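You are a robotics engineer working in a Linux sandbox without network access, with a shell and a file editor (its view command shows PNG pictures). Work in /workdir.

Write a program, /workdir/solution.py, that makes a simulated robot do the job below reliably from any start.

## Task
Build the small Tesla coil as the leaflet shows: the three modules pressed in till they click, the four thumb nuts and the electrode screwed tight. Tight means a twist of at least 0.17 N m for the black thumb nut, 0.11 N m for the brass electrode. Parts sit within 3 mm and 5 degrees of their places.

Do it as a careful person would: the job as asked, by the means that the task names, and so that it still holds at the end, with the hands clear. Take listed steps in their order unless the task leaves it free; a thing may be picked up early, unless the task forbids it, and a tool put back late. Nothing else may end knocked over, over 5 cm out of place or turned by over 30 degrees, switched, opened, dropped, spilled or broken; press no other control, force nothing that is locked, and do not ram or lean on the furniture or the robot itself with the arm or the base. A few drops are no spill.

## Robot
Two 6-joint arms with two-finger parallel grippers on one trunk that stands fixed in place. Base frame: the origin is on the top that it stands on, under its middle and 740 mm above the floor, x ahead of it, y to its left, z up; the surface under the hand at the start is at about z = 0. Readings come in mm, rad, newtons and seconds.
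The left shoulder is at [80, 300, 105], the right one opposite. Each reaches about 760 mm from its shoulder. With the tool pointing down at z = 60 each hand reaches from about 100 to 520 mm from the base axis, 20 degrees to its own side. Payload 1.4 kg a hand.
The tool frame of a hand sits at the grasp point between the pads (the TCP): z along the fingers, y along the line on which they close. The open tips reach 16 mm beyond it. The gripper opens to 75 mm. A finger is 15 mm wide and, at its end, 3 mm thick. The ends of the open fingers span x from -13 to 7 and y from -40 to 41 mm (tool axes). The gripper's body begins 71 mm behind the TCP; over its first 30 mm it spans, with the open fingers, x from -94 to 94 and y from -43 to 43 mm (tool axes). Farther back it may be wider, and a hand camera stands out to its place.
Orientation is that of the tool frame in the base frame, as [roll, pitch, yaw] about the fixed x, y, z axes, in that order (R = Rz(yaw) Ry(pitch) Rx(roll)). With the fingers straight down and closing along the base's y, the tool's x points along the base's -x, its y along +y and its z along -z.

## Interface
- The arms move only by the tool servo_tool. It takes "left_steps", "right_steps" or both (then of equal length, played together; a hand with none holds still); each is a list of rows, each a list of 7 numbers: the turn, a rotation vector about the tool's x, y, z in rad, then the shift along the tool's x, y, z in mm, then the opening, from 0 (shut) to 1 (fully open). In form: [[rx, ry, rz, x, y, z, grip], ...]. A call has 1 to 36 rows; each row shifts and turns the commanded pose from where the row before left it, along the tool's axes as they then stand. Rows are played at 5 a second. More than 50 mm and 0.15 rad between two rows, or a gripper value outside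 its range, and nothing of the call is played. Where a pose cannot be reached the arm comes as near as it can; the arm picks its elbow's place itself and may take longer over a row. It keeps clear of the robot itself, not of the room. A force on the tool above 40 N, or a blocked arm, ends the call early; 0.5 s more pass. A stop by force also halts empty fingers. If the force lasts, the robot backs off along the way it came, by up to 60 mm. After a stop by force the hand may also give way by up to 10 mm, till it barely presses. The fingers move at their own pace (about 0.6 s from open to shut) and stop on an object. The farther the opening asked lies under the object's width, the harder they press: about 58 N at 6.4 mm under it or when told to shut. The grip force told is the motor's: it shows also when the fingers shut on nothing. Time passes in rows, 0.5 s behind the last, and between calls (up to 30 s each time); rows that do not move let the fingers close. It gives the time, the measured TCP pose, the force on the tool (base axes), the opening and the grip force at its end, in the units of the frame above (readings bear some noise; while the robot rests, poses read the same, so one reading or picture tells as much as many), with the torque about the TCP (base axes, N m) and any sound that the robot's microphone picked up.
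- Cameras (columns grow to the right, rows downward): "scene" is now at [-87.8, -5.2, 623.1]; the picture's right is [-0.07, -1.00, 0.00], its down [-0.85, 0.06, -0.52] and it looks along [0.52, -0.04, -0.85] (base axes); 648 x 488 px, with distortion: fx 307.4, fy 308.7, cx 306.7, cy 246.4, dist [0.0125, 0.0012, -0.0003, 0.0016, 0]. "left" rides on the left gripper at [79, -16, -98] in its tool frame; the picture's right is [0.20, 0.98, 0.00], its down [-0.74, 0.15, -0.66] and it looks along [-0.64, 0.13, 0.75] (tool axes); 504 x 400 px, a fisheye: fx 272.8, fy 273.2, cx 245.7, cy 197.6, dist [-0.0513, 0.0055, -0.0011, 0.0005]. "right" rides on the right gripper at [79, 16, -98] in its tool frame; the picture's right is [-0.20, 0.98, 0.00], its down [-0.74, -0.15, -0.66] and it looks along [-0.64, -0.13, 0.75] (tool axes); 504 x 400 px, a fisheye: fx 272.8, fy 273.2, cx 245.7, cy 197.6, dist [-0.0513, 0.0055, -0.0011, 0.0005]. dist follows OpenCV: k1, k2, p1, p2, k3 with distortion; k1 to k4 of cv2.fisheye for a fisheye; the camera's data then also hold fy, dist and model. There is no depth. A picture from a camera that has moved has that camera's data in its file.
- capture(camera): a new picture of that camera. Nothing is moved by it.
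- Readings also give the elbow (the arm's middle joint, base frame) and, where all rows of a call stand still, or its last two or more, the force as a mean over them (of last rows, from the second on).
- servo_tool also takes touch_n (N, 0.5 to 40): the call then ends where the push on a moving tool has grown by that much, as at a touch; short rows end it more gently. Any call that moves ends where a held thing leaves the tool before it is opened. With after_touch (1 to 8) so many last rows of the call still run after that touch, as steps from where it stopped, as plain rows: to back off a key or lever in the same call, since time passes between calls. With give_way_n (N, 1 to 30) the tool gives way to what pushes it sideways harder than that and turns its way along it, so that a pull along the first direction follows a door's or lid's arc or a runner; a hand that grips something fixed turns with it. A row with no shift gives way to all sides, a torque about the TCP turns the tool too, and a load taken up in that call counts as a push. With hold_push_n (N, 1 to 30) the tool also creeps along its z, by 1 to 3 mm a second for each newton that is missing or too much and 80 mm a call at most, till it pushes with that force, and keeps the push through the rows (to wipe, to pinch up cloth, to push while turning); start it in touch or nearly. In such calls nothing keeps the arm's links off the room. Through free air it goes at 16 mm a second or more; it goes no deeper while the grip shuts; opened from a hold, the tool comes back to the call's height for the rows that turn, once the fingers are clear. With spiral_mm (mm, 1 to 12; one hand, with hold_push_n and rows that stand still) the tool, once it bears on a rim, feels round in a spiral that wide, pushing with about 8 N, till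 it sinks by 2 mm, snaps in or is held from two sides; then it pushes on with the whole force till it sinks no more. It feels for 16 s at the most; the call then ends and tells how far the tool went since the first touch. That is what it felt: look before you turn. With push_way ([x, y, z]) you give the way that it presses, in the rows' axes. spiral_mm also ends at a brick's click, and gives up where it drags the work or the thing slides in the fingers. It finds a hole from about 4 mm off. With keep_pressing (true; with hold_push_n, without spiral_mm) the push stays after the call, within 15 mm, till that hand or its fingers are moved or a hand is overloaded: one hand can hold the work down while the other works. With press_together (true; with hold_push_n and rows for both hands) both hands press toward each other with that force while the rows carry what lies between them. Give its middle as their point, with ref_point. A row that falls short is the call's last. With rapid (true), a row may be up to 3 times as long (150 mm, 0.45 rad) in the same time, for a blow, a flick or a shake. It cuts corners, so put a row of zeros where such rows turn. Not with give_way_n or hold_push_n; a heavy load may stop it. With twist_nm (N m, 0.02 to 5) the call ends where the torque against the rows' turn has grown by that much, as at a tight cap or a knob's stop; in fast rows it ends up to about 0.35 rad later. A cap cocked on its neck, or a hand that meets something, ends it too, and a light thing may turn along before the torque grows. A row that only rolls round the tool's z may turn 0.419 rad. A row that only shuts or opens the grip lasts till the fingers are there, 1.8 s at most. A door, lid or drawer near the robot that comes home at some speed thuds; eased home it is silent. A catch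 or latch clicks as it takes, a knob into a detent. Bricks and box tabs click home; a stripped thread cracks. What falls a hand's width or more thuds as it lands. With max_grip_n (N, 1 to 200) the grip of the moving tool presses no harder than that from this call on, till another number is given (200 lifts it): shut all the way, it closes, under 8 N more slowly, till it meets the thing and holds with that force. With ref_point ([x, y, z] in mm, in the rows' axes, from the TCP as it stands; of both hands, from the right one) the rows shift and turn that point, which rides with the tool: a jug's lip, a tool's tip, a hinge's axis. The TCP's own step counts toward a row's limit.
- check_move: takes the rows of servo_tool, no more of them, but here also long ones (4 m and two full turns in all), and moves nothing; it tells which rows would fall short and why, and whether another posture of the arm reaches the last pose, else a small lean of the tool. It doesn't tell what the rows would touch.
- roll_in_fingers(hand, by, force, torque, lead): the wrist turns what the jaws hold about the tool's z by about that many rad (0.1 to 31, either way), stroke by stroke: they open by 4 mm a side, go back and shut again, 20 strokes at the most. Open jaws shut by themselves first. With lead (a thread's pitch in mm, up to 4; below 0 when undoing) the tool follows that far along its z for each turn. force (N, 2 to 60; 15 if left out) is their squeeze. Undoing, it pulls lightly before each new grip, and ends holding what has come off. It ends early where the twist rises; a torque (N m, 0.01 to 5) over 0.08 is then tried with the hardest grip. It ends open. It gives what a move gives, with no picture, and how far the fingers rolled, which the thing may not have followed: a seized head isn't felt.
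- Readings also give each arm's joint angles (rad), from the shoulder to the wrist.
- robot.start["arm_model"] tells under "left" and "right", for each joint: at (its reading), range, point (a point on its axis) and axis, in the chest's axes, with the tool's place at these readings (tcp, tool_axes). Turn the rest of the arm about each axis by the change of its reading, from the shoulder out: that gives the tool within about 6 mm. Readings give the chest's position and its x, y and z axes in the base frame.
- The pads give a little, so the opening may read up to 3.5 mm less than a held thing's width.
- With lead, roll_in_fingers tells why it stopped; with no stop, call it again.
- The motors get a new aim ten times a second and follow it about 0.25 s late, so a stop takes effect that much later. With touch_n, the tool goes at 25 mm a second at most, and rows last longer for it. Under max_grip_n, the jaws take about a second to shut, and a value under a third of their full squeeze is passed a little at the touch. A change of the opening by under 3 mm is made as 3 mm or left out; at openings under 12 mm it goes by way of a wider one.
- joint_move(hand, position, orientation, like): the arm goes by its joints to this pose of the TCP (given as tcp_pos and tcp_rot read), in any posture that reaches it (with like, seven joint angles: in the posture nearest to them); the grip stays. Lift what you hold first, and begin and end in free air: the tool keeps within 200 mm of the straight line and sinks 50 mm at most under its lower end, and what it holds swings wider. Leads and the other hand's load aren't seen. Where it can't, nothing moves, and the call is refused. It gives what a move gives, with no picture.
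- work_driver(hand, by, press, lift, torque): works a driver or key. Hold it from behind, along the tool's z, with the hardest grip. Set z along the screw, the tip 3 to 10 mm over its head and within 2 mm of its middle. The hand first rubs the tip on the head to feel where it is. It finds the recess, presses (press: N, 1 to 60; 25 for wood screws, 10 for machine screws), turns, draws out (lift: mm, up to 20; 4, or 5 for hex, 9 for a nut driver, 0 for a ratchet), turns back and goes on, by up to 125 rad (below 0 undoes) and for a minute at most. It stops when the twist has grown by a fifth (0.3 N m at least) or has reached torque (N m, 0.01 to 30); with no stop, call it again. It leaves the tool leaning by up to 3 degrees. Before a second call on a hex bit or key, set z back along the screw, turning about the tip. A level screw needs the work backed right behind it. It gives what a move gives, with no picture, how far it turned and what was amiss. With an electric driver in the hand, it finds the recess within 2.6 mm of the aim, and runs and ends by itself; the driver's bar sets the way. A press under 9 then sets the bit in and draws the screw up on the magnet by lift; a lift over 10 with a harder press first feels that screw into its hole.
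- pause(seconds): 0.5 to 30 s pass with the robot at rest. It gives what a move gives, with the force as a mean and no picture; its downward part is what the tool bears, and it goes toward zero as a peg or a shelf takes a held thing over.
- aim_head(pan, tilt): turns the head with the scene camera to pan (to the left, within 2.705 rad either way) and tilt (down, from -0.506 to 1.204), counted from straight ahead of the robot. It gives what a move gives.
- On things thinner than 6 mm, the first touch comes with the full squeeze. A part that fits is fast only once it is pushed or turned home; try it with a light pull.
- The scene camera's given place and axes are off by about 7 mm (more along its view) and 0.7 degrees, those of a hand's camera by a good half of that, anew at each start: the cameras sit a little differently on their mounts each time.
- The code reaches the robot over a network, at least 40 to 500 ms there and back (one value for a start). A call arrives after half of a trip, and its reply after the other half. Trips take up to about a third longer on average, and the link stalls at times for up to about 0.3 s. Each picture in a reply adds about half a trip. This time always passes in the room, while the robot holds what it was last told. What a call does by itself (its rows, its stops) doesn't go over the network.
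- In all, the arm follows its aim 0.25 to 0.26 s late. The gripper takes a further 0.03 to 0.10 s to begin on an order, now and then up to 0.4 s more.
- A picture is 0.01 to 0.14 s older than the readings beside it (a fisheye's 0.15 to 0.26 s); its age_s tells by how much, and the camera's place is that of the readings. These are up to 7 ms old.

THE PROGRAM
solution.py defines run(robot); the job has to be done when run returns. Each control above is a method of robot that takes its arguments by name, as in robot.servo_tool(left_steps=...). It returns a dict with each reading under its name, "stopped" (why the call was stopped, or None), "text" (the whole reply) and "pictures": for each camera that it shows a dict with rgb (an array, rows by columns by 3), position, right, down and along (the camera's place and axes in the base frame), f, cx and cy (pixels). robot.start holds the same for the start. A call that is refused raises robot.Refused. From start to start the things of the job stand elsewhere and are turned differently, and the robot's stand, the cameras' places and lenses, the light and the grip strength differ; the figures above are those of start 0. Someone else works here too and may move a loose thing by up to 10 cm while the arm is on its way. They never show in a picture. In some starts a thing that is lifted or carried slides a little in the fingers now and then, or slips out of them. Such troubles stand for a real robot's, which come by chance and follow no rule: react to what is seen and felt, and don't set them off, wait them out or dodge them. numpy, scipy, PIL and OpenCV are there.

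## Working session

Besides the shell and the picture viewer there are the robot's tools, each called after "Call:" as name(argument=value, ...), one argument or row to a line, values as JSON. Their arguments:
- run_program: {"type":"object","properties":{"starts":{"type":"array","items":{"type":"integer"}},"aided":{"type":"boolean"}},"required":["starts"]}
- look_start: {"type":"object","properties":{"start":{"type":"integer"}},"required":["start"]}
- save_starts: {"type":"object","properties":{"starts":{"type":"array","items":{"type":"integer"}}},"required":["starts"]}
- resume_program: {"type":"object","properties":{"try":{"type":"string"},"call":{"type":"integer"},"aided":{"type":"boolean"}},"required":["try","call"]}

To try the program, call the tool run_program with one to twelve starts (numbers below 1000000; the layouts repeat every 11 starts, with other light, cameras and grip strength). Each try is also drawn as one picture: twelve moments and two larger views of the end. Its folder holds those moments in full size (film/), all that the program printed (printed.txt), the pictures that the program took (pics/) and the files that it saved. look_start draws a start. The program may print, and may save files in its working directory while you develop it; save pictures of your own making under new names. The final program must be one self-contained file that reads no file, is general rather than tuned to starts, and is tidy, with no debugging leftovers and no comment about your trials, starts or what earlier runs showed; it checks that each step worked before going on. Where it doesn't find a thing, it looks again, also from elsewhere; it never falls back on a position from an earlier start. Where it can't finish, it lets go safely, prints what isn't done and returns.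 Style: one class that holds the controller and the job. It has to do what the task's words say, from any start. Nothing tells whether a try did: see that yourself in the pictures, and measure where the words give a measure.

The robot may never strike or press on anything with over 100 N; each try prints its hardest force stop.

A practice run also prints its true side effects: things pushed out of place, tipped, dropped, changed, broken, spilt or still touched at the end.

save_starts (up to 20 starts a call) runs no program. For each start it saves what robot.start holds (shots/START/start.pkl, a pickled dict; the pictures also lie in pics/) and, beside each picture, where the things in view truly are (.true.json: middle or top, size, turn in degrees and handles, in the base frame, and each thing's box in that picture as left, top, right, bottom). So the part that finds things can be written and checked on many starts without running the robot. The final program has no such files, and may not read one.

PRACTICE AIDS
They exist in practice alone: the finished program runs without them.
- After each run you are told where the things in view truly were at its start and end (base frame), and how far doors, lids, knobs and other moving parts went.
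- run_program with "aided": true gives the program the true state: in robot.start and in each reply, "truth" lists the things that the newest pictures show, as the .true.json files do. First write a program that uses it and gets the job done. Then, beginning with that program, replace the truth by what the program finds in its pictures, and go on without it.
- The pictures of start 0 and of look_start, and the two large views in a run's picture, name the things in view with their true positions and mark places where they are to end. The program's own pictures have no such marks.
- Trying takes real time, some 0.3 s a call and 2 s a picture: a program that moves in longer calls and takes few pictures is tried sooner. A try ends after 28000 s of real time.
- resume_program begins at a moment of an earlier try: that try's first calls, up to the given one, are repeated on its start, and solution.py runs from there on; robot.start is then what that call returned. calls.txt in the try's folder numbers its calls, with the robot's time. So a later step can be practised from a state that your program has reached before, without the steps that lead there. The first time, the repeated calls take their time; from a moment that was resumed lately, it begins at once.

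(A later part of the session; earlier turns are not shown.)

View /workdir/v/a.png

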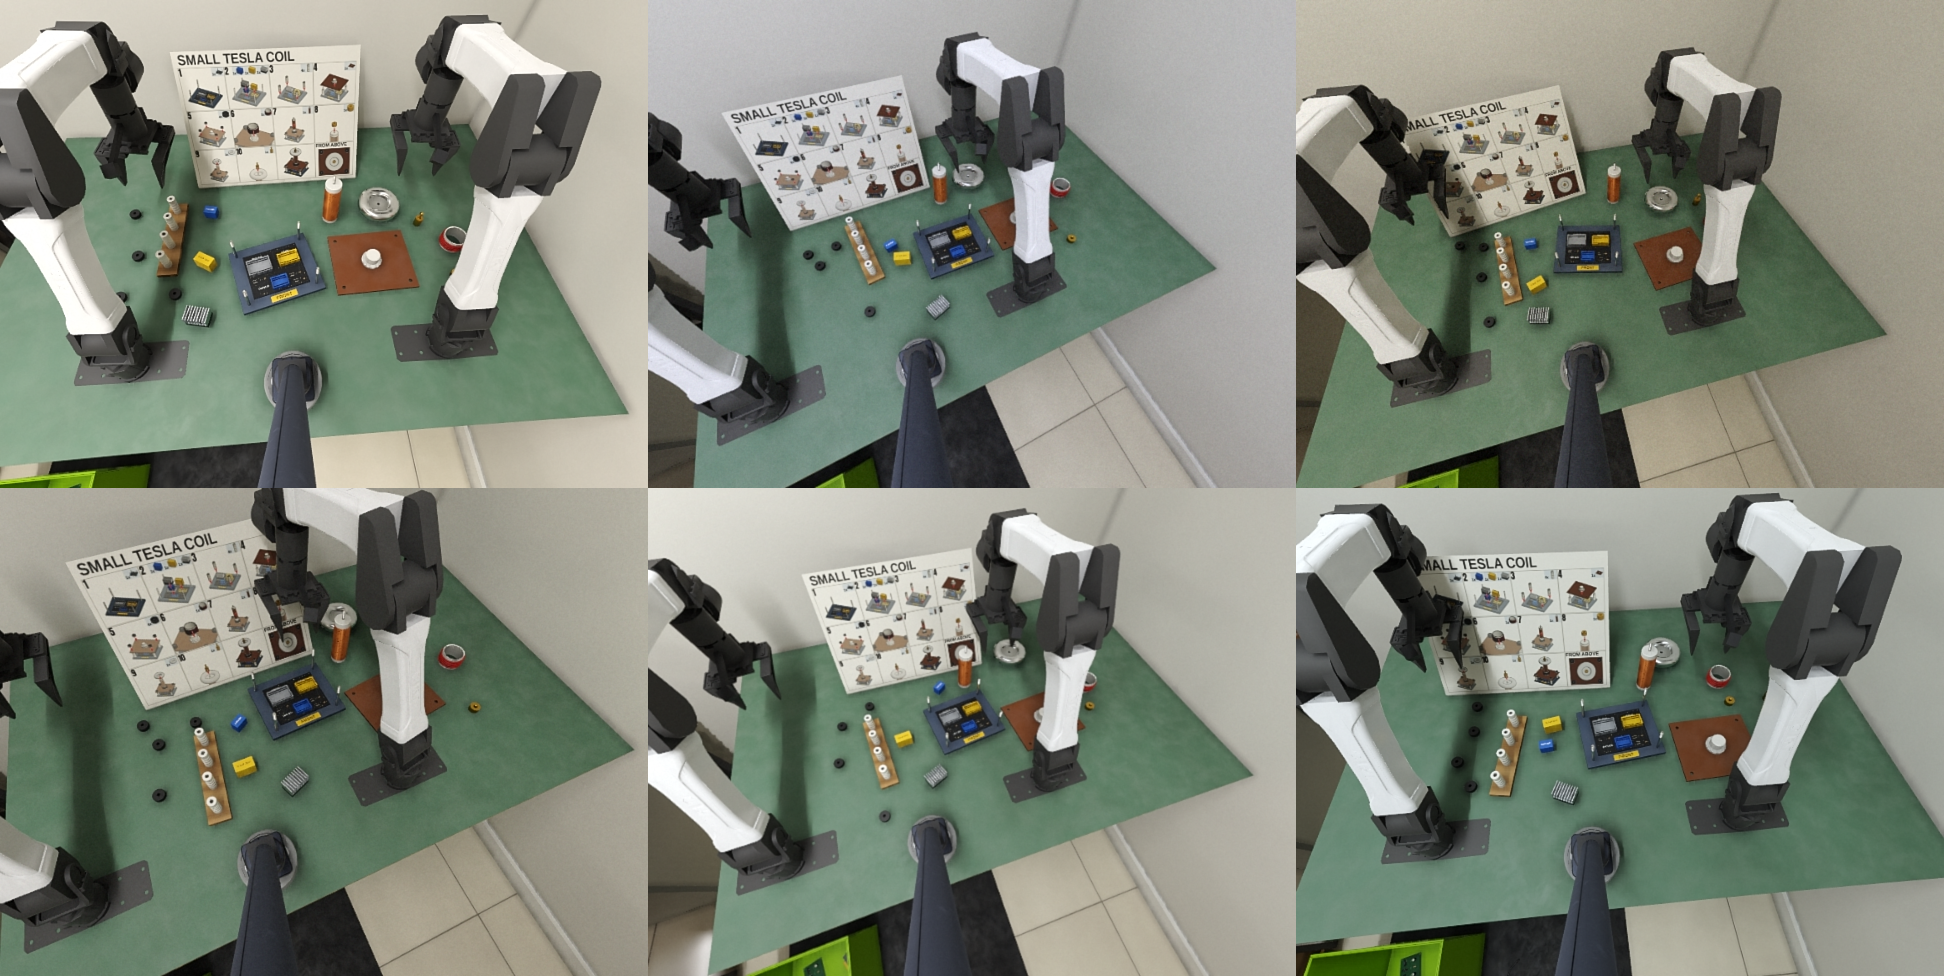

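View /workdir/v/b.png

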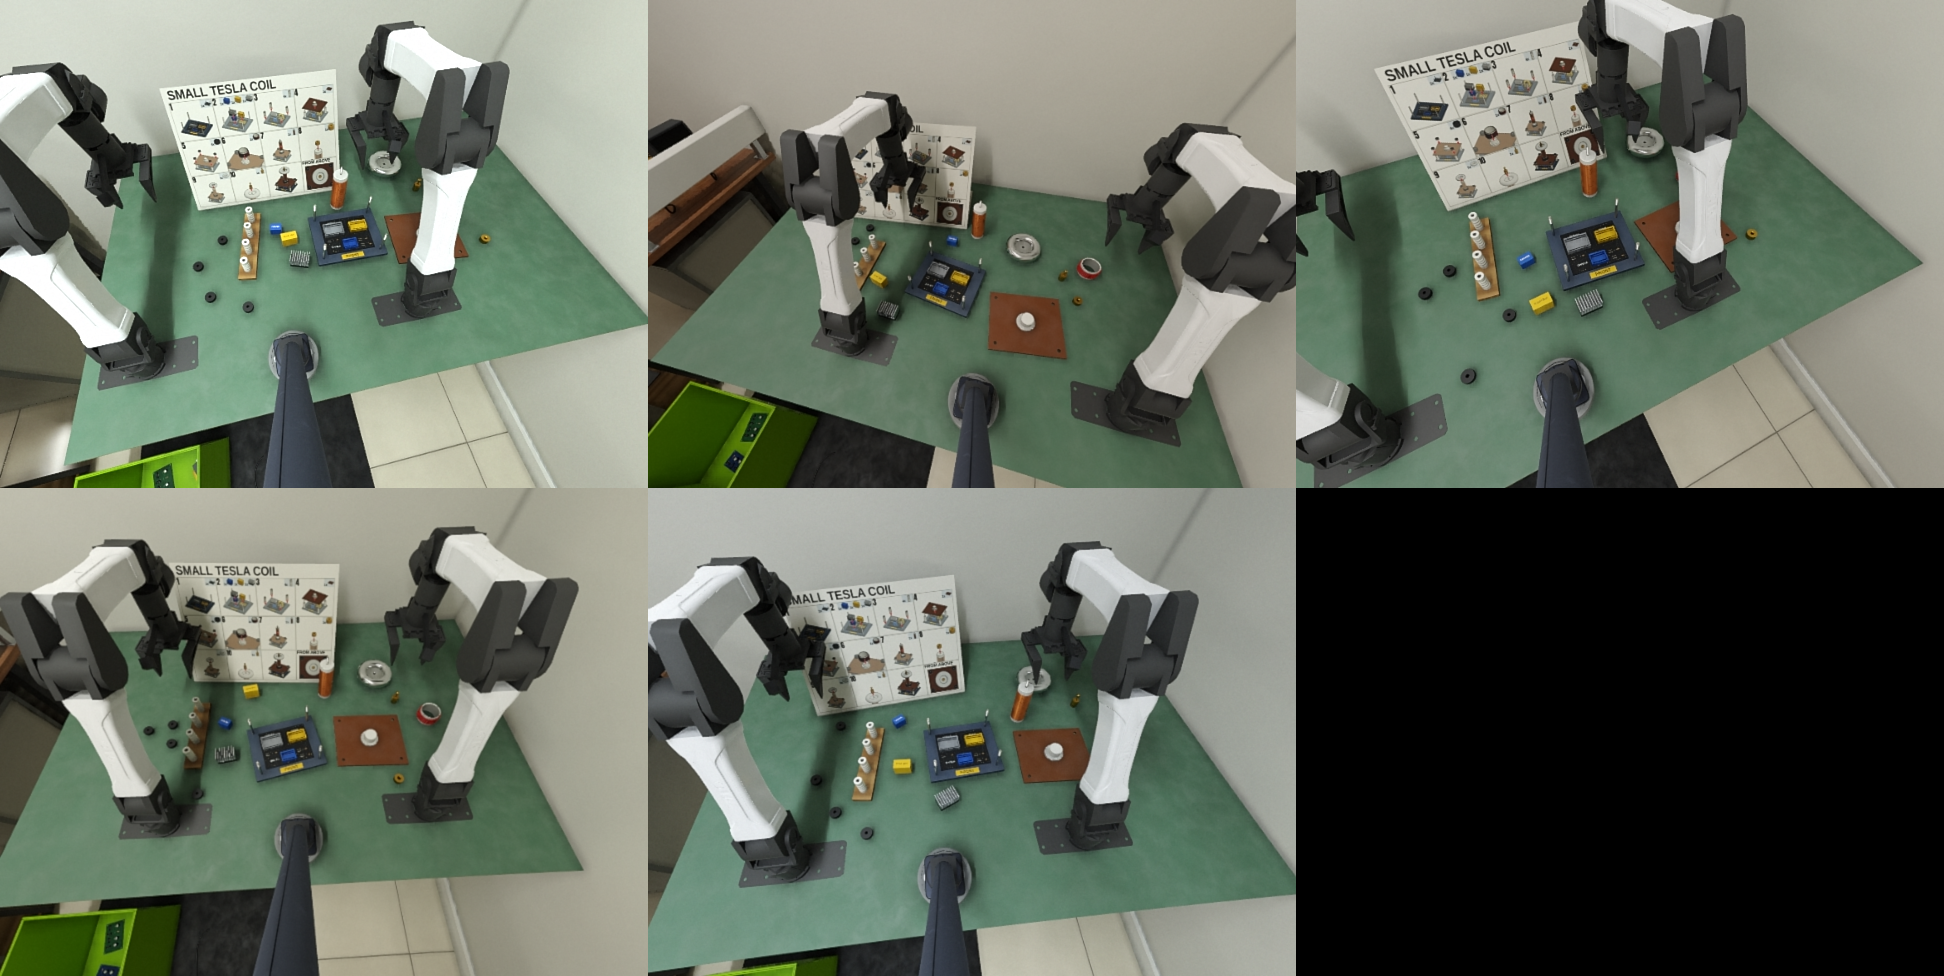

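```bash
cd /workdir; cat > solution.py <<'EOF'
import numpy as np, pickle, time, os, sys
from scipy.spatial.transform import Rotation as Ro

def run(robot):
    print(os.getcwd(), sys.version, os.listdir('.'), os.path.exists('/workdir/shots'), os.cpu_count())
    print([m for m in dir(robot) if not m.startswith('_')])
    log=[]
    def call(name,**k):
        t=time.time()
        try:
            r=getattr(robot,name)(**k)
        except robot.Refused as e:
            print('refused',name,e); return None
        log.append((name,k,r))
        print('==',name,round(time.time()-t,2),list(r.get('pictures',{}).keys()))
        return r
    r=robot.start
    print(r.get('truth'))
    r=call('servo_tool',left_steps=[[0,0,0,0,0,-20,1]]*2); print(r['text']); print(r.keys())
    r=call('servo_tool',left_steps=[[0,0,0,0,0,0,1]]*2); print(r['left_tcp_pos'],r['left_tcp_rot'],r['left_force'])
    for i in range(3):
        r=call('servo_tool',left_steps=[[0,0,0,20,0,0,1]]); print(r['time_s'],r['left_tcp_pos'],r['left_tcp_rot'],r['left_force'])
    for i in range(6):
        r=call('servo_tool',left_steps=[[0,0,0,-1,0,0,1]]); print(r['time_s'],r['left_tcp_pos'],r['left_tcp_rot'],r['left_force'])
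    for i in range(6):
        r=call('servo_tool',left_steps=[[0,0,0,0,1,0,1]]); print(r['time_s'],r['left_tcp_pos'],r['left_tcp_rot'],r['left_force'])
    for i in range(6):
        r=call('servo_tool',left_steps=[[0,0,0,0,0,1,1]]); print(r['time_s'],r['left_tcp_pos'],r['left_tcp_rot'],r['left_force'])
    r=call('check_move',left_steps=[[0,0,0,0,0,-20,1]]*5); print(r)
    r=call('capture',camera='left'); print(r['text'], r.keys())
    r=call('pause',seconds=1); print(r['text'])
    r=call('aim_head',pan=0,tilt=1.2); print(r['text'])
    pickle.dump(log,open('log.pkl','wb'))
EOF
```

```text
(no output)
```

Call:
run_program(
  starts=[0],
  aided=true,
)

```text
start 0: the program ran to its end; ended at 29 s after 27 calls; force stops 0; side effects: none; picture: runs/002_start0/film.png
truly, at the start (base frame, mm): coil base middle [231.0, 28.0, 41.0], turned -75.0 degrees; white insulator middle [261.0, 266.0, 34.0], turned -89.0 degrees; white insulator middle [311.0, 266.0, 34.0], turned -89.0 degrees; white insulator middle [361.0, 267.0, 34.0], turned -89.0 degrees; white insulator middle [411.0, 267.0, 34.0], turned -89.0 degrees; brown deck plate middle [246.0, -190.0, 16.0], turned -87.0 degrees; red primary coil middle [283.0, -387.0, 17.0], turned -95.0 degrees; slim secondary coil middle [378.0, -109.0, 72.0], turned -95.0 degrees; brass collar middle [198.0, -369.0, 6.0], turned -61.0 degrees; small toroid middle [401.0, -234.0, 14.0], turned -86.0 degrees; finned bridge module middle [134.0, 184.0, 17.0], turned -102.0 degrees; yellow tank capacitor middle [258.0, 181.0, 17.0], turned -120.0 degrees; blue driver module middle [400.0, 182.0, 13.0], turned -101.0 degrees; black thumb nut middle [410.0, 369.0, 7.0], turned -144.0 degrees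; black thumb nut middle [190.0, 240.0, 7.0], turned 148.0 degrees; black thumb nut middle [289.0, 337.0, 7.0], turned -163.0 degrees
truly, at the end (base frame, mm): coil base middle [231.0, 28.0, 41.0], turned -75.0 degrees; white insulator middle [261.0, 266.0, 34.0], turned -89.0 degrees; white insulator middle [311.0, 266.0, 34.0], turned -89.0 degrees; white insulator middle [361.0, 267.0, 34.0], turned -89.0 degrees; white insulator middle [411.0, 267.0, 34.0], turned -89.0 degrees; brown deck plate middle [246.0, -190.0, 16.0], turned -87.0 degrees; red primary coil middle [283.0, -387.0, 17.0], turned -95.0 degrees; slim secondary coil middle [378.0, -109.0, 72.0], turned -95.0 degrees; brass collar middle [198.0, -369.0, 6.0], turned -61.0 degrees; small toroid middle [401.0, -234.0, 14.0], turned -86.0 degrees; finned bridge module middle [134.0, 184.0, 17.0], turned -102.0 degrees; yellow tank capacitor middle [258.0, 181.0, 17.0], turned -120.0 degrees; blue driver module middle [400.0, 182.0, 13.0], turned -101.0 degrees; black thumb nut middle [410.0, 369.0, 7.0], turned -144.0 degrees; black thumb nut middle [190.0, 240.0, 7.0], turned 148.0 degrees; black thumb nut middle [289.0, 337.0, 7.0], turned -163.0 degrees
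': [0.0, 28.0]}, {'name': 'finned bridge module', 'centre': [134.0, 184.0, 17.0], 'size': [46.0, 30.0, 34.0], 'yaw': -102.0, 'tilt': 0, 'foot_top_z': [0.0, 34.0]}, {'name': 'yellow tank capacitor', 'centre': [258.0, 181.0, 17.0], 'size': [40.0, 22.0, 34.0], 'yaw': -120.0, 'tilt': 0, 'foot_top_z': [0.0, 34.0]}, {'name': 'blue driver module', 'centre': [400.0, 182.0, 13.0], 'size': [30.0, 20.0, 26.0], 'yaw': -101.0, 'tilt': 0, 'foot_top_z': [0.0, 26.0]}, {'name': 'black thumb nut', 'centre': [410.0, 369.0, 7.0], 'size': [25.0, 25.0, 13.0], 'yaw': -144.0, 'tilt': 0, 'foot_top_z': [0.0, 13.0]}, {'name': 'black thumb nut', 'centre': [190.0, 240.0, 7.0], 'size': [25.0, 25.0, 13.0], 'yaw': 148.0, 'tilt': 0, 'foot_top_z': [0.0, 13.0]}, {'name': 'black thumb nut', 'centre': [289.0, 337.0, 7.0], 'size': [25.0, 25.0, 13.0], 'yaw': -163.0, 'tilt': 0, 'foot_top_z': [0.0, 13.0]}], 'pictures': {}}
== capture 1.34 ['left']
taken dict_keys(['stopped', 'text', 'taken', 'truth', 'pictures'])
== pause 1.67 []
time_s: 27.3
left_tcp_pos: [343.0, 304.1, 147.5]
left_tcp_rot: [-3.138, 0.003, -3.138]
left_force: [1.2, -0.2, 0.7]
left_mean force: [1.65, 0.15, 1.13]
left_moment: [0.02, 0.03, 0.0]
left_width: 74.9
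left_grasp_force: 0.0
left_joint angles: [-0.014, 0.209, 0.0, 1.503, 1.424, 1.567, -0.01]
left_elbow: [134.9, 301.2, 362.9]
right_tcp_pos: [398.6, -297.6, 131.0]
right_tcp_rot: [3.136, 0.003, 3.14]
right_force: [0.1, -0.2, -0.3]
right_mean force: [-0.2, 0.17, -0.35]
right_moment: [0.02, 0.05, 0.04]
right_width: 74.9
right_grasp_force: 0.0
right_joint angles: [0.003, 0.433, 0.0, 1.271, 1.433, 1.566, 0.005]
right_elbow: [191.2, -299.0, 345.1]
chest position: [0.1, 0.1, 105.1]
chest axes: [[1.0, 0.0, 0.0], [0.0, 1.0, 0.0], [0.0, 0.0, 1.0]]
head pan, tilt: [-0.072, 1.025]
== aim_head 1.77 []
time_s: 28.8
left_tcp_pos: [343.0, 304.1, 147.4]
left_tcp_rot: [-3.138, 0.003, -3.138]
left_force: [1.7, 0.3, 0.8]
left_moment: [0.02, 0.03, 0.01]
left_width: 74.9
left_grasp_force: 0.0
left_joint angles: [-0.014, 0.209, 0.0, 1.503, 1.424, 1.567, -0.01]
left_elbow: [134.9, 301.2, 362.9]
right_tcp_pos: [398.6, -297.6, 131.0]
right_tcp_rot: [3.136, 0.003, 3.14]
right_force: [0.1, 0.1, -1.1]
right_moment: [0.01, 0.04, 0.04]
right_width: 74.9
right_grasp_force: 0.1
right_joint angles: [0.003, 0.433, 0.0, 1.271, 1.433, 1.566, 0.005]
right_elbow: [191.2, -299.0, 345.1]
chest position: [0.1, 0.1, 105.1]
chest axes: [[1.0, 0.0, 0.0], [0.0, 1.0, 0.0], [0.0, 0.0, 1.0]]
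head pan, tilt: [-0.002, 1.197]
```

```bash
cd /workdir; ls -R runs | head -60; cut -c1-420 runs/002_start0/printed.txt | head -110; cat runs/002_start0/calls.txt | head
```

```text
runs:
002_start0

runs/002_start0:
calls.txt
film
film.png
log.pkl
pics
printed.txt
solution.py

runs/002_start0/film:
00_0s.png
01_6s.png
02_6s.png
03_11s.png
04_11s.png
05_16s.png
06_16s.png
07_21s.png
08_21s.png
09_27s.png
10_27s.png
11_29s.png

runs/002_start0/pics:
000_left.json
000_left.png
000_right.json
000_right.png
000_scene.json
000_scene.png
029_left.json
029_left.png
/workdir/runs/002_start0 3.13.15 (main, Aug  5 2026, 12:25:43) [GCC 15.3.0] ['.link', 'solution.py', 'printed.txt', 'pics'] True 2
['Refused', 'start']
[{'name': 'coil base', 'centre': [231.0, 28.0, 41.0], 'size': [180.0, 150.0, 81.0], 'yaw': -75.0, 'tilt': 0, 'foot_top_z': [0.0, 81.0]}, {'name': 'white insulator', 'centre': [261.0, 266.0, 34.0], 'size': [18.0, 18.0, 48.0], 'yaw': -89.0, 'tilt': 0, 'foot_top_z': [10.0, 58.0]}, {'name': 'white insulator', 'centre': [311.0, 266.0, 34.0], 'size': [18.0, 18.0, 48.0], 'yaw': -89.0, 'tilt': 0, 'foot_top_z': [10.0, 58.0]},
== servo_tool 1.22 []
time_s: 1.1
left_tcp_pos: [397.5, 297.0, 155.1]
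left_tcp_rot: [-3.138, 0.009, -3.138]
left_force: [-2.1, -0.2, -2.2]
left_moment: [0.01, -0.05, 0.0]
left_width: 74.9
left_grasp_force: 0.1
left_joint angles: [0.005, 0.44, 0.0, 1.164, 1.529, 1.567, 0.01]
left_elbow: [191.8, 298.9, 343.9]
left hand out of reach, approached as far as the arm can: row 2 (row 2: joint 4 at its end (1 is at the shoulder); short by 18.0 mm and 0.0 rad)
right_tcp_pos: [398.7, -297.5, 131.1]
right_tcp_rot: [3.136, 0.003, 3.14]
right_force: [-0.7, -0.5, 0.5]
right_moment: [-0.04, -0.03, 0.0]
right_width: 74.9
right_grasp_force: 0.1
right_joint angles: [0.003, 0.433, 0.0, 1.271, 1.433, 1.566, 0.005]
right_elbow: [191.2, -299.0, 345.1]
left joints allow a turn about the tool's z of: [2.094, -2.094]
chest position: [0.1, 0.1, 105.1]
chest axes: [[1.0, 0.0, 0.0], [0.0, 1.0, 0.0], [0.0, 0.0, 1.0]]
head pan, tilt: [-0.072, 1.025]
dict_keys(['stopped', 'text', 'time_s', 'left_tcp_pos', 'left_tcp_rot', 'left_force', 'left_moment', 'left_width', 'left_grasp_force', 'left_joint angles', 'left_elbow', 'left hand out of reach, approached as far as the arm can', 'right_tcp_pos', 'right_tcp_rot', 'right_force', 'right_moment', 'right_width', 'right_grasp_force', 'right_joint angles', 'right_elbow', "left joints allow a turn about the tool's z of", 'c
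== servo_tool 1.16 []
[397.5, 297.0, 155.1] [-3.138, 0.009, -3.138] [-2.5, 0.9, -2.3]
== servo_tool 1.1 []
3.4 [378.1, 297.6, 153.5] [-3.138, 0.003, -3.138] [5.7, 0.6, 2.6]
== servo_tool 1.17 []
4.5 [356.8, 297.3, 153.4] [-3.138, 0.003, -3.14] [5.3, 0.3, 1.8]
== servo_tool 1.09 []
5.5 [336.0, 297.4, 152.8] [-3.138, 0.003, -3.14] [3.1, 1.1, 0.5]
== servo_tool 1.82 []
6.5 [336.3, 297.9, 153.0] [-3.138, 0.002, -3.138] [-1.7, -0.2, -1.5]
== servo_tool 0.91 []
7.6 [337.4, 298.5, 153.2] [-3.138, 0.005, -3.136] [-2.5, -0.2, -1.7]
== servo_tool 0.98 []
8.7 [339.2, 298.5, 153.5] [-3.138, 0.007, -3.136] [-2.9, -0.5, -1.6]
== servo_tool 0.96 []
9.7 [340.8, 299.2, 153.7] [-3.138, 0.009, -3.135] [-3.1, -0.7, -1.5]
== servo_tool 0.94 []
10.8 [343.2, 299.3, 153.2] [-3.138, 0.009, -3.135] [-4.1, 0.3, -2.1]
== servo_tool 1.62 []
11.9 [344.6, 298.7, 153.4] [-3.138, 0.011, -3.135] [-2.3, -1.1, -1.9]
== servo_tool 0.94 []
12.9 [345.1, 299.9, 154.2] [-3.138, 0.011, -3.133] [-4.4, -0.9, -2.8]
== servo_tool 0.9 []
14.0 [345.0, 300.3, 154.3] [-3.138, 0.012, -3.133] [1.0, -1.1, -0.6]
== servo_tool 0.91 []
15.1 [344.4, 300.9, 153.6] [-3.138, 0.009, -3.133] [1.0, -1.1, 0.8]
== servo_tool 0.96 []
16.1 [343.6, 302.0, 152.8] [-3.138, 0.005, -3.133] [3.8, -0.7, 1.2]
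== servo_tool 1.6 []
17.2 [343.4, 302.7, 152.7] [-3.138, 0.003, -3.133] [2.2, 0.2, 0.6]
== servo_tool 0.99 []
18.2 [343.5, 303.7, 152.7] [-3.138, 0.003, -3.133] [1.2, -0.2, -0.1]
== servo_tool 1.01 []
19.3 [343.3, 304.3, 152.2] [-3.138, 0.003, -3.133] [3.0, 0.0, 1.1]
== servo_tool 0.99 []
20.4 [343.1, 305.1, 151.6] [-3.138, 0.003, -3.133] [4.1, -0.2, 1.3]
== servo_tool 0.96 []
21.4 [342.3, 305.4, 150.4] [-3.138, 0.003, -3.135] [2.7, -0.7, 0.4]
== servo_tool 1.61 []
22.4 [343.1, 305.0, 149.3] [-3.138, 0.005, -3.135] [1.8, -0.2, 1.9]
== servo_tool 0.98 []
23.5 [342.7, 304.9, 148.2] [-3.138, 0.003, -3.135] [3.3, 0.5, 1.4]
== servo_tool 0.88 []
24.6 [343.1, 304.1, 147.5] [-3.138, 0.003, -3.138] [2.0, 0.6, 2.3]
== check_move 0.47 []
{'stopped': None, 'text': 'left hand would fall short: row 2, 3, 4, 5 (row 2: joint 4 at its end (1 is at the shoulder); short by 12.0 mm and 0.0 rad; no clear posture reaches the last pose from here; it does with the tool turned by [0.367, -0.367, 0.0] rad about the base axes)', 'left hand would fall short': 'row 2, 3, 4, 5 (row 2: joint 4 at its end (1 is at the shoulder); short by 12.0 mm and 0.0 rad; no clear pos
== capture 1.34 ['left']
taken dict_keys(['stopped', 'text', 'taken', 'truth', 'pictures'])
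== pause 1.67 []
time_s: 27.3
left_tcp_pos: [343.0, 304.1, 147.5]
left_tcp_rot: [-3.138, 0.003, -3.138]
left_force: [1.2, -0.2, 0.7]
left_mean force: [1.65, 0.15, 1.13]
left_moment: [0.02, 0.03, 0.0]
left_width: 74.9
left_grasp_force: 0.0
left_joint angles: [-0.014, 0.209, 0.0, 1.503, 1.424, 1.567, -0.01]
left_elbow: [134.9, 301.2, 362.9]
right_tcp_pos: [398.6, -297.6, 131.0]
right_tcp_rot: [3.136, 0.003, 3.14]
right_force: [0.1, -0.2, -0.3]
right_mean force: [-0.2, 0.17, -0.35]
right_moment: [0.02, 0.05, 0.04]
right_width: 74.9
right_grasp_force: 0.0
right_joint angles: [0.003, 0.433, 0.0, 1.271, 1.433, 1.566, 0.005]
right_elbow: [191.2, -299.0, 345.1]
chest position: [0.1, 0.1, 105.1]
chest axes: [[1.0, 0.0, 0.0], [0.0, 1.0, 0.0], [0.0, 0.0, 1.0]]
head pan, tilt: [-0.072, 1.025]
== aim_head 1.77 []
time_s: 28.8
left_tcp_pos: [343.0, 304.1, 147.4]
left_tcp_rot: [-3.138, 0.003, -3.138]
left_force: [1.7, 0.3, 0.8]
left_moment: [0.02, 0.03, 0.01]
left_width: 74.9
left_grasp_force: 0.0
left_joint angles: [-0.014, 0.209, 0.0, 1.503, 1.424, 1.567, -0.01]
left_elbow: [134.9, 301.2, 362.9]
right_tcp_pos: [398.6, -297.6, 131.0]
right_tcp_rot: [3.136, 0.003, 3.14]
1 1.1 s servo_tool
2 2.4 s servo_tool
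3 3.4 s servo_tool
4 4.5 s servo_tool
5 5.5 s servo_tool
6 6.5 s servo_tool
7 7.6 s servo_tool
8 8.7 s servo_tool
9 9.7 s servo_tool
10 10.8 s servo_tool
```

```bash
mkdir -p /workdir/dev; cd /workdir; cat > dev/kin.py <<'EOF'
import numpy as np
from scipy.spatial.transform import Rotation as Ro
def rv(v): return Ro.from_rotvec(np.asarray(v,float)).as_matrix()
def lg(R): return Ro.from_matrix(R).as_rotvec()
def rpy(a): return Ro.from_euler('xyz',a).as_matrix()
DOWN=np.diag([-1.,1,-1])
def tool(yaw=0,lean=0,side=0):
    "yaw about z; lean: fingers outward (deg); side: fingers to left"
    return rv([0,0,np.radians(yaw)])@rv([0,-np.radians(lean),0])@rv([np.radians(side),0,0])@DOWN
class Arm:
    def __init__(s,start,h):
        m=start['arm_model'][h]; k=[0,1,3,4,5,6]
        c=np.array(start['chest position'])
        s.q0=np.array(m['at'])[k]; s.lim=np.array(m['range'])[k]
        s.pt=np.array(m['point'])[k]+c; s.ax=np.array(m['axis'])[k]; s.ax/=np.linalg.norm(s.ax,axis=1)[:,None]
        s.p0=np.array(m['tcp'])+c; s.R0=Ro.from_matrix(np.array(m['tool_axes']).T).as_matrix()
    def fk(s,q,full=False):
        R=np.eye(3);t=np.zeros(3);P=[];A=[]
        for i in range(6):
            P.append(R@s.pt[i]+t);A.append(R@s.ax[i])
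            Ri=rv(s.ax[i]*(q[i]-s.q0[i]))
            t=t+R@(s.pt[i]-Ri@s.pt[i]);R=R@Ri
        p=R@s.p0+t;Rt=R@s.R0
        if full:
            A=np.array(A);P=np.array(P)
            return p,Rt,np.vstack([np.cross(A,p-P).T,A.T]),P,A
        return p,Rt
    def ik(s,p,R,q=None):
        q=s.q0.copy() if q is None else np.array(q,float)
        W=np.array([1,1,1,200,200,200.])
        for i in range(60):
            pp,RR,J,_,_=s.fk(q,True)
            e=np.r_[p-pp,lg(R@RR.T)]*W
            if np.abs(e).max()<0.01:break
            J=J*W[:,None]
            d=np.linalg.solve(J.T@J+25*np.eye(6),J.T@e)
            q=q+d*min(1,0.4/np.abs(d).max())
        margin=np.minimum(q-s.lim[:,0],s.lim[:,1]-q)
        return q,np.abs(e).max(),margin
def project(c,P):
    P=np.atleast_2d(P)-c['position']
    x,y,z=P@np.array(c['right']),P@np.array(c['down']),P@np.array(c['along'])
    d=c['dist']
    if c['model']=='fisheye':
        r=np.hypot(x,y)+1e-12;t=np.arctan2(r,z);t2=t*t
        k=t*(1+t2*(d[0]+t2*(d[1]+t2*(d[2]+t2*d[3]))))/r
        u,v=x*k,y*k
    else:
        x,y=x/z,y/z;r2=x*x+y*y;k=1+r2*(d[0]+r2*(d[1]+r2*d[4]))
        u=x*k+2*d[2]*x*y+d[3]*(r2+2*x*x);v=y*k+d[2]*(r2+2*y*y)+2*d[3]*x*y
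    return np.c_[u*c['f']+c['cx'],v*c['fy']+c['cy']]
EOF
cat > /tmp/a.py <<'EOF'
import sys; sys.path.insert(0,'/workdir/dev')
from kin import *
import pickle,json,cv2
st=pickle.load(open('shots/0/start.pkl','rb'))
a=Arm(st,'right')
for lean in [0,10,20,30,45,60,90]:
    row=[]
    for r in [150,200,250,300,350,400,450,500]:
        zs=[]
        q=None
        for z in range(0,500,10):
            q,e,m=a.ik(np.array([60+r,-300,z]),tool(0,lean),q)
            if e<.1 and m.min()>0.02: zs.append(z)
        row.append((min(zs),max(zs)) if zs else None)
    print(lean,row)
ims=[]
for i in [0,3,5]:
  st=pickle.load(open(f'shots/{i}/start.pkl','rb'))
  row=[]
  for h in ['left','right']:
    c=st['pictures'][h];im=c['rgb'][...,::-1].copy()
    for t in json.load(open(f'shots/{i}/pics/000_{h}.true.json'))['things']:
        p=np.array(t['centre']);p[2]=t['foot_top_z'][1]
        u=project(c,p)[0]
        cv2.drawMarker(im,tuple(np.int32(u)),(255,0,255),0,8)
        if 'box' in t: cv2.rectangle(im,tuple(t['box'][:2]),tuple(t['box'][2:]),(0,255,255))
    row.append(im)
  ims.append(np.vstack(row))
cv2.imwrite('v/a.png',np.hstack(ims))
EOF
python3 /tmp/a.py
```

```text
0 [(0, 160), (0, 170), (0, 170), (0, 160), (0, 140), (0, 100), (0, 40), None]
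10 [(0, 190), (0, 200), (0, 210), (0, 200), (0, 190), (0, 170), (0, 120), (0, 40)]
20 [(0, 220), (0, 240), (0, 250), (0, 250), (0, 240), (0, 220), (0, 190), (0, 130)]
30 [(0, 260), (0, 280), (0, 290), (0, 300), (0, 290), (0, 280), (0, 250), (0, 200)]
45 [(0, 320), (0, 350), (0, 370), (0, 370), (0, 370), (0, 350), (0, 330), (0, 290)]
60 [(110, 400), (40, 430), (30, 440), (0, 440), (0, 440), (0, 420), (0, 400), (0, 370)]
90 [(280, 490), None, (160, 490), (150, 490), (90, 490), (80, 490), (60, 490), (30, 490)]
```

View /workdir/v/a.png

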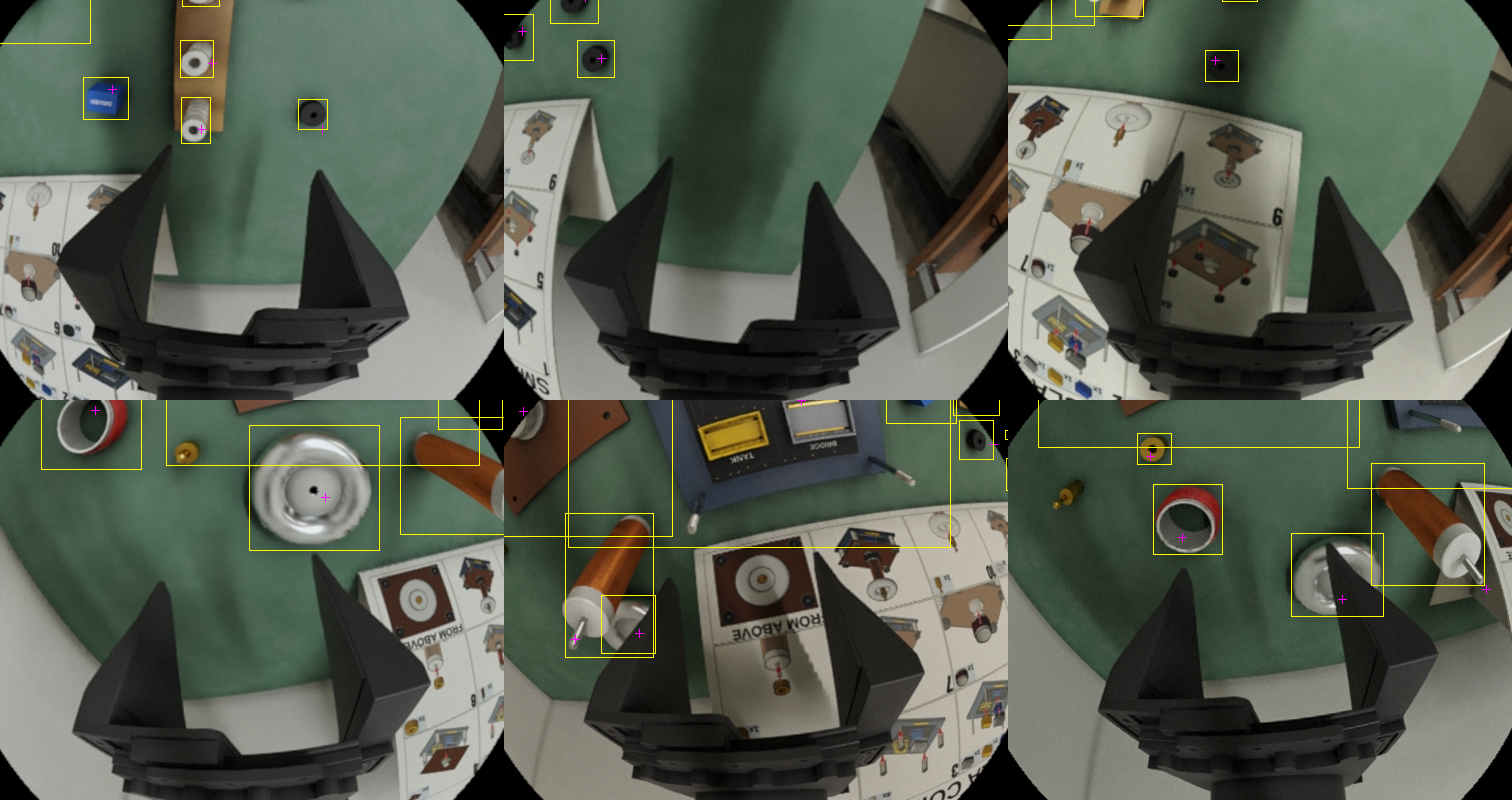

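```bash
cd /workdir; cat > dev/ex.py <<'EOF'
import sys,pickle,time
from kin import *
class Ex:
    def __init__(s,robot):
        s.robot=robot; s.r=dict(robot.start); s.log=[]
        s.st0=robot.start if 'arm_model' in robot.start else pickle.load(open('/workdir/shots/0/start.pkl','rb'))
        s.arm={h:Arm(s.st0,h) for h in ('left','right')}
        s.grip={h:s.r.get(h+'_width',75)/75 for h in s.arm}
        s.shots=[]
    def call(s,name,**k):
        r=getattr(s.robot,name)(**k)
        s.r.update(r); s.last=r
        s.log.append((name,k,{a:b for a,b in r.items() if a!='pictures'}))
        extra=[l for l in r['text'].split('\n') if not l.startswith(('left_','right_','chest','head','time_s','taken')) and 'joints allow' not in l]
        if extra or r['stopped']: print('  !',len(s.log),name,r['stopped'],extra)
        return r
    def pose(s,h): return np.array(s.r[h+'_tcp_pos']),rpy(s.r[h+'_tcp_rot'])
    def rows(s,h,ways,grip=None,step=35,turn=0.12):
        p,R=s.pose(h); rows=[]
        if grip is not None: s.grip[h]=grip
        for p1,R1 in ways:
            p1=np.array(p1,float)
            w=lg(R.T@R1); n=max(1,int(np.ceil(max(np.linalg.norm(p1-p)/step,np.linalg.norm(w)/turn))))
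            for i in range(n):
                Ri=R@rv(w*i/n)
                rows.append([*map(float,w/n),*map(float,Ri.T@(p1-p)/n),min(1.,s.grip[h])])
            p,R=p1,R1
        return rows
    def go(s,h,p,R=None,grip=None,step=35,turn=0.12,**k):
        if R is None: R=s.pose(h)[1]
        rows=s.rows(h,[(p,R)],grip,step,turn)
        while rows:
            r=s.call('servo_tool',**{h+'_steps':rows[:36]},**k); rows=rows[36:]
            if r['stopped']: break
        return r
    def snap(s,cam,tag=''):
        r=s.call('capture',camera=cam)
        s.shots.append(dict(tag=tag,cam=cam,pic=r['pictures'][cam],r={a:b for a,b in s.r.items() if a!='pictures'}))
        return r['pictures'][cam]
    def save(s):
        pickle.dump(dict(log=s.log,shots=s.shots,start=s.robot.start),open('log.pkl','wb'))
EOF
cat > solution.py <<'EOF'
import sys; sys.path.insert(0,'/workdir/dev')
from ex import *
def run(robot):
    e=Ex(robot)
    def v(h,p,R,tag):
        e.go(h,p,R); print(tag,np.round(e.pose(h)[0]-p,1),np.round(np.degrees(lg(e.pose(h)[1]@R.T)),1)); e.snap(h,tag)
    L,Rr='left','right'
    v(L,[300,270,140],tool(0),'rack')
    v(L,[231,28,140],tool(-58),'base')
    v(L,[231,28,140],tool(-100),'base')
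    v(L,[231,28,140],tool(0),'base')
    v(L,[245,30,70],tool(15),'base low')
    v(L,[245,30,70],tool(-75),'base low')
    e.snap('scene','grip')
    v(L,[231,28,140],tool(-58),'base')
    v(L,[231,60,130],tool(-58,40),'base lean')
    v(L,[231,28,160],tool(-20,30),'leaf')
    v(L,[350,100,190],tool(-10,45),'leaf')
    v(L,[350,0,190],tool(-10,45),'leaf')
    v(L,[258,181,130],tool(-30),'mod')
    v(L,[258,181,60],tool(-30),'yellow')
    v(L,[258,181,70],tool(-30,45),'yellow')
    v(L,[200,181,120],tool(-30),'mod')
    v(L,[134,184,60],tool(-60),'fin')
    v(L,[150,150,70],tool(-60,25),'fin')
    v(L,[289,337,120],tool(0),'mod')
    v(L,[289,337,35],tool(0),'nut')
    v(L,[289,337,120],tool(0),'mod')
    v(L,[261,266,85],tool(0,35),'ins')
    v(L,[250,300,150],tool(-10),'park')
    v(Rr,[246,-190,130],tool(30),'deck')
    v(Rr,[246,-190,60],tool(30),'deck')
    v(Rr,[246,-190,70],tool(30,45),'deck')
    v(Rr,[340,-130,190],tool(30,30),'sec')
    v(Rr,[378,-109,180],tool(30,30),'sec')
    v(Rr,[330,-140,130],tool(30,60),'sec')
    v(Rr,[300,-200,140],tool(30,20),'sec')
    v(Rr,[401,-234,60],tool(0),'tor')
    v(Rr,[401,-234,60],tool(0,45),'tor')
    v(Rr,[350,-330,70],tool(0),'elec')
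    v(Rr,[350,-330,70],tool(0,45),'elec')
    v(Rr,[283,-387,70],tool(-20),'prim')
    v(Rr,[283,-387,70],tool(-20,35),'prim')
    v(Rr,[198,-369,70],tool(-20),'collar')
    v(Rr,[198,-369,35],tool(-20),'collar')
    v(Rr,[231,-200,140],tool(58),'base')
    v(Rr,[231,28,140],tool(58),'base')
    v(Rr,[231,28,140],tool(100),'base')
    v(Rr,[231,28,140],tool(0),'base')
    v(Rr,[250,-20,160],tool(90,45),'gripper')
    v(L,[280,130,140],tool(0),'x'); e.snap(Rr,'gripper')
    v(L,[280,150,140],tool(-90),'x'); e.snap(Rr,'gripper')
    e.save()
EOF
```

```text
(no output)
```

Call:
run_program(
  starts=[0],
  aided=true,
)

```text
start 0: the program ran to its end; ended at 113 s after 91 calls; force stops 0; side effects: none; picture: runs/003_start0/film.png
truly, at the start (base frame, mm): coil base middle [231.0, 28.0, 41.0], turned -75.0 degrees; white insulator middle [261.0, 266.0, 34.0], turned -89.0 degrees; white insulator middle [311.0, 266.0, 34.0], turned -89.0 degrees; white insulator middle [361.0, 267.0, 34.0], turned -89.0 degrees; white insulator middle [411.0, 267.0, 34.0], turned -89.0 degrees; brown deck plate middle [246.0, -190.0, 16.0], turned -87.0 degrees; red primary coil middle [283.0, -387.0, 17.0], turned -95.0 degrees; slim secondary coil middle [378.0, -109.0, 72.0], turned -95.0 degrees; brass collar middle [198.0, -369.0, 6.0], turned -61.0 degrees; small toroid middle [401.0, -234.0, 14.0], turned -86.0 degrees; finned bridge module middle [134.0, 184.0, 17.0], turned -102.0 degrees; yellow tank capacitor middle [258.0, 181.0, 17.0], turned -120.0 degrees; blue driver module middle [400.0, 182.0, 13.0], turned -101.0 degrees; black thumb nut middle [410.0, 369.0, 7.0], turned -144.0 degrees; black thumb nut middle [190.0, 240.0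, 7.0], turned 148.0 degrees; black thumb nut middle [289.0, 337.0, 7.0], turned -163.0 degrees
truly, at the end (base frame, mm): coil base middle [231.0, 28.0, 41.0], turned -75.0 degrees; white insulator middle [261.0, 266.0, 34.0], turned -89.0 degrees; white insulator middle [311.0, 266.0, 34.0], turned -89.0 degrees; white insulator middle [361.0, 267.0, 34.0], turned -89.0 degrees; white insulator middle [411.0, 267.0, 34.0], turned -89.0 degrees; brown deck plate middle [192.0, -218.0, 16.0], turned -90.0 degrees; red primary coil middle [283.0, -387.0, 17.0], turned -95.0 degrees; slim secondary coil middle [378.0, -109.0, 72.0], turned -95.0 degrees; brass collar middle [198.0, -369.0, 6.0], turned -61.0 degrees; small toroid middle [401.0, -234.0, 14.0], turned -86.0 degrees; finned bridge module middle [134.0, 184.0, 17.0], turned -102.0 degrees; yellow tank capacitor middle [258.0, 181.0, 17.0], turned -120.0 degrees; blue driver module middle [400.0, 182.0, 13.0], turned -101.0 degrees; black thumb nut middle [410.0, 369.0, 7.0], turned -144.0 degrees; black thumb nut middle [190.0, 240.0, 7.0], turned 148.0 degrees; black thumb nut middle [289.0, 337.0, 7.0], turned -163.0 degrees
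bot's body; short by 8.0 mm and 0.105 rad)"]
fin [-10.6  31.3  -4. ] [21.2 13.2  3.2]
  ! 36 servo_tool None ["left hand out of reach, approached as far as the arm can: row 1 (row 1: the arm would meet the robot's body; short by 24.0 mm and 0.105 rad)"]
mod [-149.6 -155.6  -54.1] [ -0.1   0.  -56.8]
  ! 38 servo_tool None ["left hand out of reach, approached as far as the arm can: row 1 (row 1: the arm would meet the robot's body; short by 24.0 mm and 0.105 rad)"]
nut [-149.6 -155.6   30.9] [ -0.1   0.  -56.8]
  ! 40 servo_tool None ["left hand out of reach, approached as far as the arm can: row 1 (row 1: the arm would meet the robot's body; short by 25.0 mm and 0.105 rad)"]
mod [-149.6 -155.6  -54.1] [ -0.1   0.  -56.8]
  ! 42 servo_tool None ["left hand out of reach, approached as far as the arm can: row 1 (row 1: the arm would meet the robot's body; short by 15.0 mm and 0.122 rad)"]
ins [-121.6  -84.6  -19.1] [ 17.2  32.1 -54.9]
park [ 1.2 -3.4  0. ] [-0.1 -0.2 -0.8]
deck [-0.2 -0.4  1.5] [0.2 0.1 0.3]
deck [-0.3 -0.3 -0.2] [ 0.2 -0.1 -0.3]
  ! 50 servo_tool None ["right hand out of reach, approached as far as the arm can: row 7 (row 7: the arm would meet the robot's body; short by 1.0 mm and 0.07 rad)"]
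deck [ 0.6  0.2 -2.7] [-2.5  3.7  0.1]
sec [-2.5  0.4 -0.1] [ 0.5 -0.4 -0. ]
sec [ 0.3 -2.   2.6] [-0.2  0.1 -0.2]
sec [-0.1  1.3 -0.2] [-0.4  0.3  0.1]
sec [ 1.5 -0.1 -2.3] [ 0.5 -0.4 -0.1]
tor [ 0.7 -0.5  0.6] [-0.   0.1  0.6]
tor [-1.5 -1.  -0.6] [ 0.1  0.4 -0.4]
elec [1.2 0.2 0.9] [-0.3 -0.5 -0.3]
elec [-0.3 -0.4 -1.5] [-0.1  0.6  0.1]
prim [1.3 1.8 0.6] [ 0.1 -0.6  0.7]
prim [-1.4 -1.4  0.2] [-0.   0.7 -0.6]
collar [ 0.5  0.  -2.6] [ 0.1 -0.6 -0.1]
  ! 74 servo_tool None ["right hand out of reach, approached as far as the arm can: row 1 (row 1: the arm would meet the robot's body; short by 20.0 mm and 0.0 rad)"]
collar [ 0.   0.8 23.2] [ 0.2 -0.4  0.1]
base [-0.1 -0.4 -3.4] [-0.1 -0.  -0.2]
  ! 78 servo_tool None ['right hand out of reach, approached as far as the arm can: row 7 (row 7: joint 4 at its end (1 is at the shoulder); short by 9.0 mm and 0.0 rad)']
base [-0.3 -9.9  0.2] [0.4 0.  0.4]
base [-2.3 -0.3 -1.8] [-0.4  0.1 -0.5]
  ! 82 servo_tool None ['right hand out of reach, approached as far as the arm can: row 3 (row 3: joint 4 at its end (1 is at the shoulder); short by 3.0 mm and 0.052 rad)']
base [-3.  -0.9 -1.9] [-0.  -0.  83.5]
gripper [-0.1 -0.9 -1.2] [-0.6  0.1 -0.7]
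x [1.5 0.7 0.2] [-0.3  0.  -0.1]
x [ 0.6 -0.6 -0.7] [0.4 0.2 0.8]
```

```bash
cd /workdir; head -40 runs/003_start0/printed.txt | cut -c1-200; cat > dev/mont.py <<'EOF'
import sys,pickle,cv2,numpy as np
def mont(ims,cols,out,scale=1):
    ims=[cv2.resize(i,None,fx=scale,fy=scale,interpolation=cv2.INTER_CUBIC if scale>1 else cv2.INTER_AREA) if scale!=1 else i for i in ims]
    H=max(i.shape[0] for i in ims);W=max(i.shape[1] for i in ims)
    ims=[np.pad(i,((0,H-i.shape[0]),(0,W-i.shape[1]),(0,0))) for i in ims]
    while len(ims)%cols: ims.append(ims[0]*0)
    cv2.imwrite(out,np.vstack([np.hstack(ims[i:i+cols]) for i in range(0,len(ims),cols)]))
def lab(im,t):
    im=np.ascontiguousarray(im[...,::-1]);cv2.putText(im,t,(3,14),0,.5,(255,0,255),1);return im
if __name__=='__main__':
    L=pickle.load(open(sys.argv[1]+'/log.pkl','rb'))['shots']
    idx=eval(sys.argv[2]); cols=int(sys.argv[3]); sc=float(sys.argv[4])
    crop=eval(sys.argv[6]) if len(sys.argv)>6 else (0,0,504,400)
    mont([lab(L[i]['pic']['rgb'][crop[1]:crop[3],crop[0]:crop[2]],f"{i} {L[i]['tag']}") for i in idx if i<len(L)],cols,sys.argv[5],sc)
EOF
python3 dev/mont.py runs/003_start0 "range(0,12)" 4 1 v/a.png;  python3 dev/mont.py runs/003_start0 "[12,13,15,16,21,23,24,25,26,27,28,29]" 4 1 v/b.png; python3 dev/mont.py runs/003_start0 "[30,31,32,33,34,35,36,38,39,41,43,45]" 4 1 v/c.png
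```

```text
rack [-1.   1.3  1.7] [-0.2  0.2 -0.2]
base [ 0.3 -0.3 -2.8] [ 0.  -0.4  0.7]
base [ 1.8 -1.7 -1.5] [ 0.4  0.  -0.2]
base [-0.1  1.3  0.7] [-0.1  0.2 -0.8]
base low [-3.1  0.6  1.3] [-0.1  0.1  0.3]
base low [ 3.5 -1.7 -1.4] [ 0.1 -0.1  0.7]
base [1.7 0.8 0.1] [-0.1 -0.1 -0.7]
base lean [-2.8  0.7 -0.1] [0.2 0.2 0.6]
leaf [ 0.1 -0.9  0. ] [-0.4 -0.2 -0.8]
leaf [-0.6  0.   0.6] [0.4 0.2 0.5]
leaf [ 1.  -1.1 -1.2] [-0.5 -0.1 -0.2]
mod [-0.8  0.2  3.9] [ 0.3 -0.3  0.6]
yellow [-1.1  0.6  0.1] [ 0.4  0.  -0. ]
yellow [-0.2  1.3 -1.9] [-0.5  0.6 -0.5]
mod [1.2 2.5 1.4] [ 0.  -0.8 -0.1]
  ! 32 servo_tool None ["left hand out of reach, approached as far as the arm can: row 5 (row 5: the arm would meet the robot's body; short by 8.0 mm and 0.052 rad)"]
fin [ 5.6 -3.1  5.7] [0.2 0.  2.9]
  ! 34 servo_tool None ["left hand out of reach, approached as far as the arm can: row 1 (row 1: the arm would meet the robot's body; short by 8.0 mm and 0.105 rad)"]
fin [-10.6  31.3  -4. ] [21.2 13.2  3.2]
  ! 36 servo_tool None ["left hand out of reach, approached as far as the arm can: row 1 (row 1: the arm would meet the robot's body; short by 24.0 mm and 0.105 rad)"]
mod [-149.6 -155.6  -54.1] [ -0.1   0.  -56.8]
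  ! 38 servo_tool None ["left hand out of reach, approached as far as the arm can: row 1 (row 1: the arm would meet the robot's body; short by 24.0 mm and 0.105 rad)"]
nut [-149.6 -155.6   30.9] [ -0.1   0.  -56.8]
  ! 40 servo_tool None ["left hand out of reach, approached as far as the arm can: row 1 (row 1: the arm would meet the robot's body; short by 25.0 mm and 0.105 rad)"]
mod [-149.6 -155.6  -54.1] [ -0.1   0.  -56.8]
  ! 42 servo_tool None ["left hand out of reach, approached as far as the arm can: row 1 (row 1: the arm would meet the robot's body; short by 15.0 mm and 0.122 rad)"]
ins [-121.6  -84.6  -19.1] [ 17.2  32.1 -54.9]
park [ 1.2 -3.4  0. ] [-0.1 -0.2 -0.8]
deck [-0.2 -0.4  1.5] [0.2 0.1 0.3]
deck [-0.3 -0.3 -0.2] [ 0.2 -0.1 -0.3]
  ! 50 servo_tool None ["right hand out of reach, approached as far as the arm can: row 7 (row 7: the arm would meet the robot's body; short by 1.0 mm and 0.07 rad)"]
deck [ 0.6  0.2 -2.7] [-2.5  3.7  0.1]
sec [-2.5  0.4 -0.1] [ 0.5 -0.4 -0. ]
sec [ 0.3 -2.   2.6] [-0.2  0.1 -0.2]
sec [-0.1  1.3 -0.2] [-0.4  0.3  0.1]
sec [ 1.5 -0.1 -2.3] [ 0.5 -0.4 -0.1]
tor [ 0.7 -0.5  0.6] [-0.   0.1  0.6]
tor [-1.5 -1.  -0.6] [ 0.1  0.4 -0.4]
elec [1.2 0.2 0.9] [-0.3 -0.5 -0.3]
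elec [-0.3 -0.4 -1.5] [-0.1  0.6  0.1]
```

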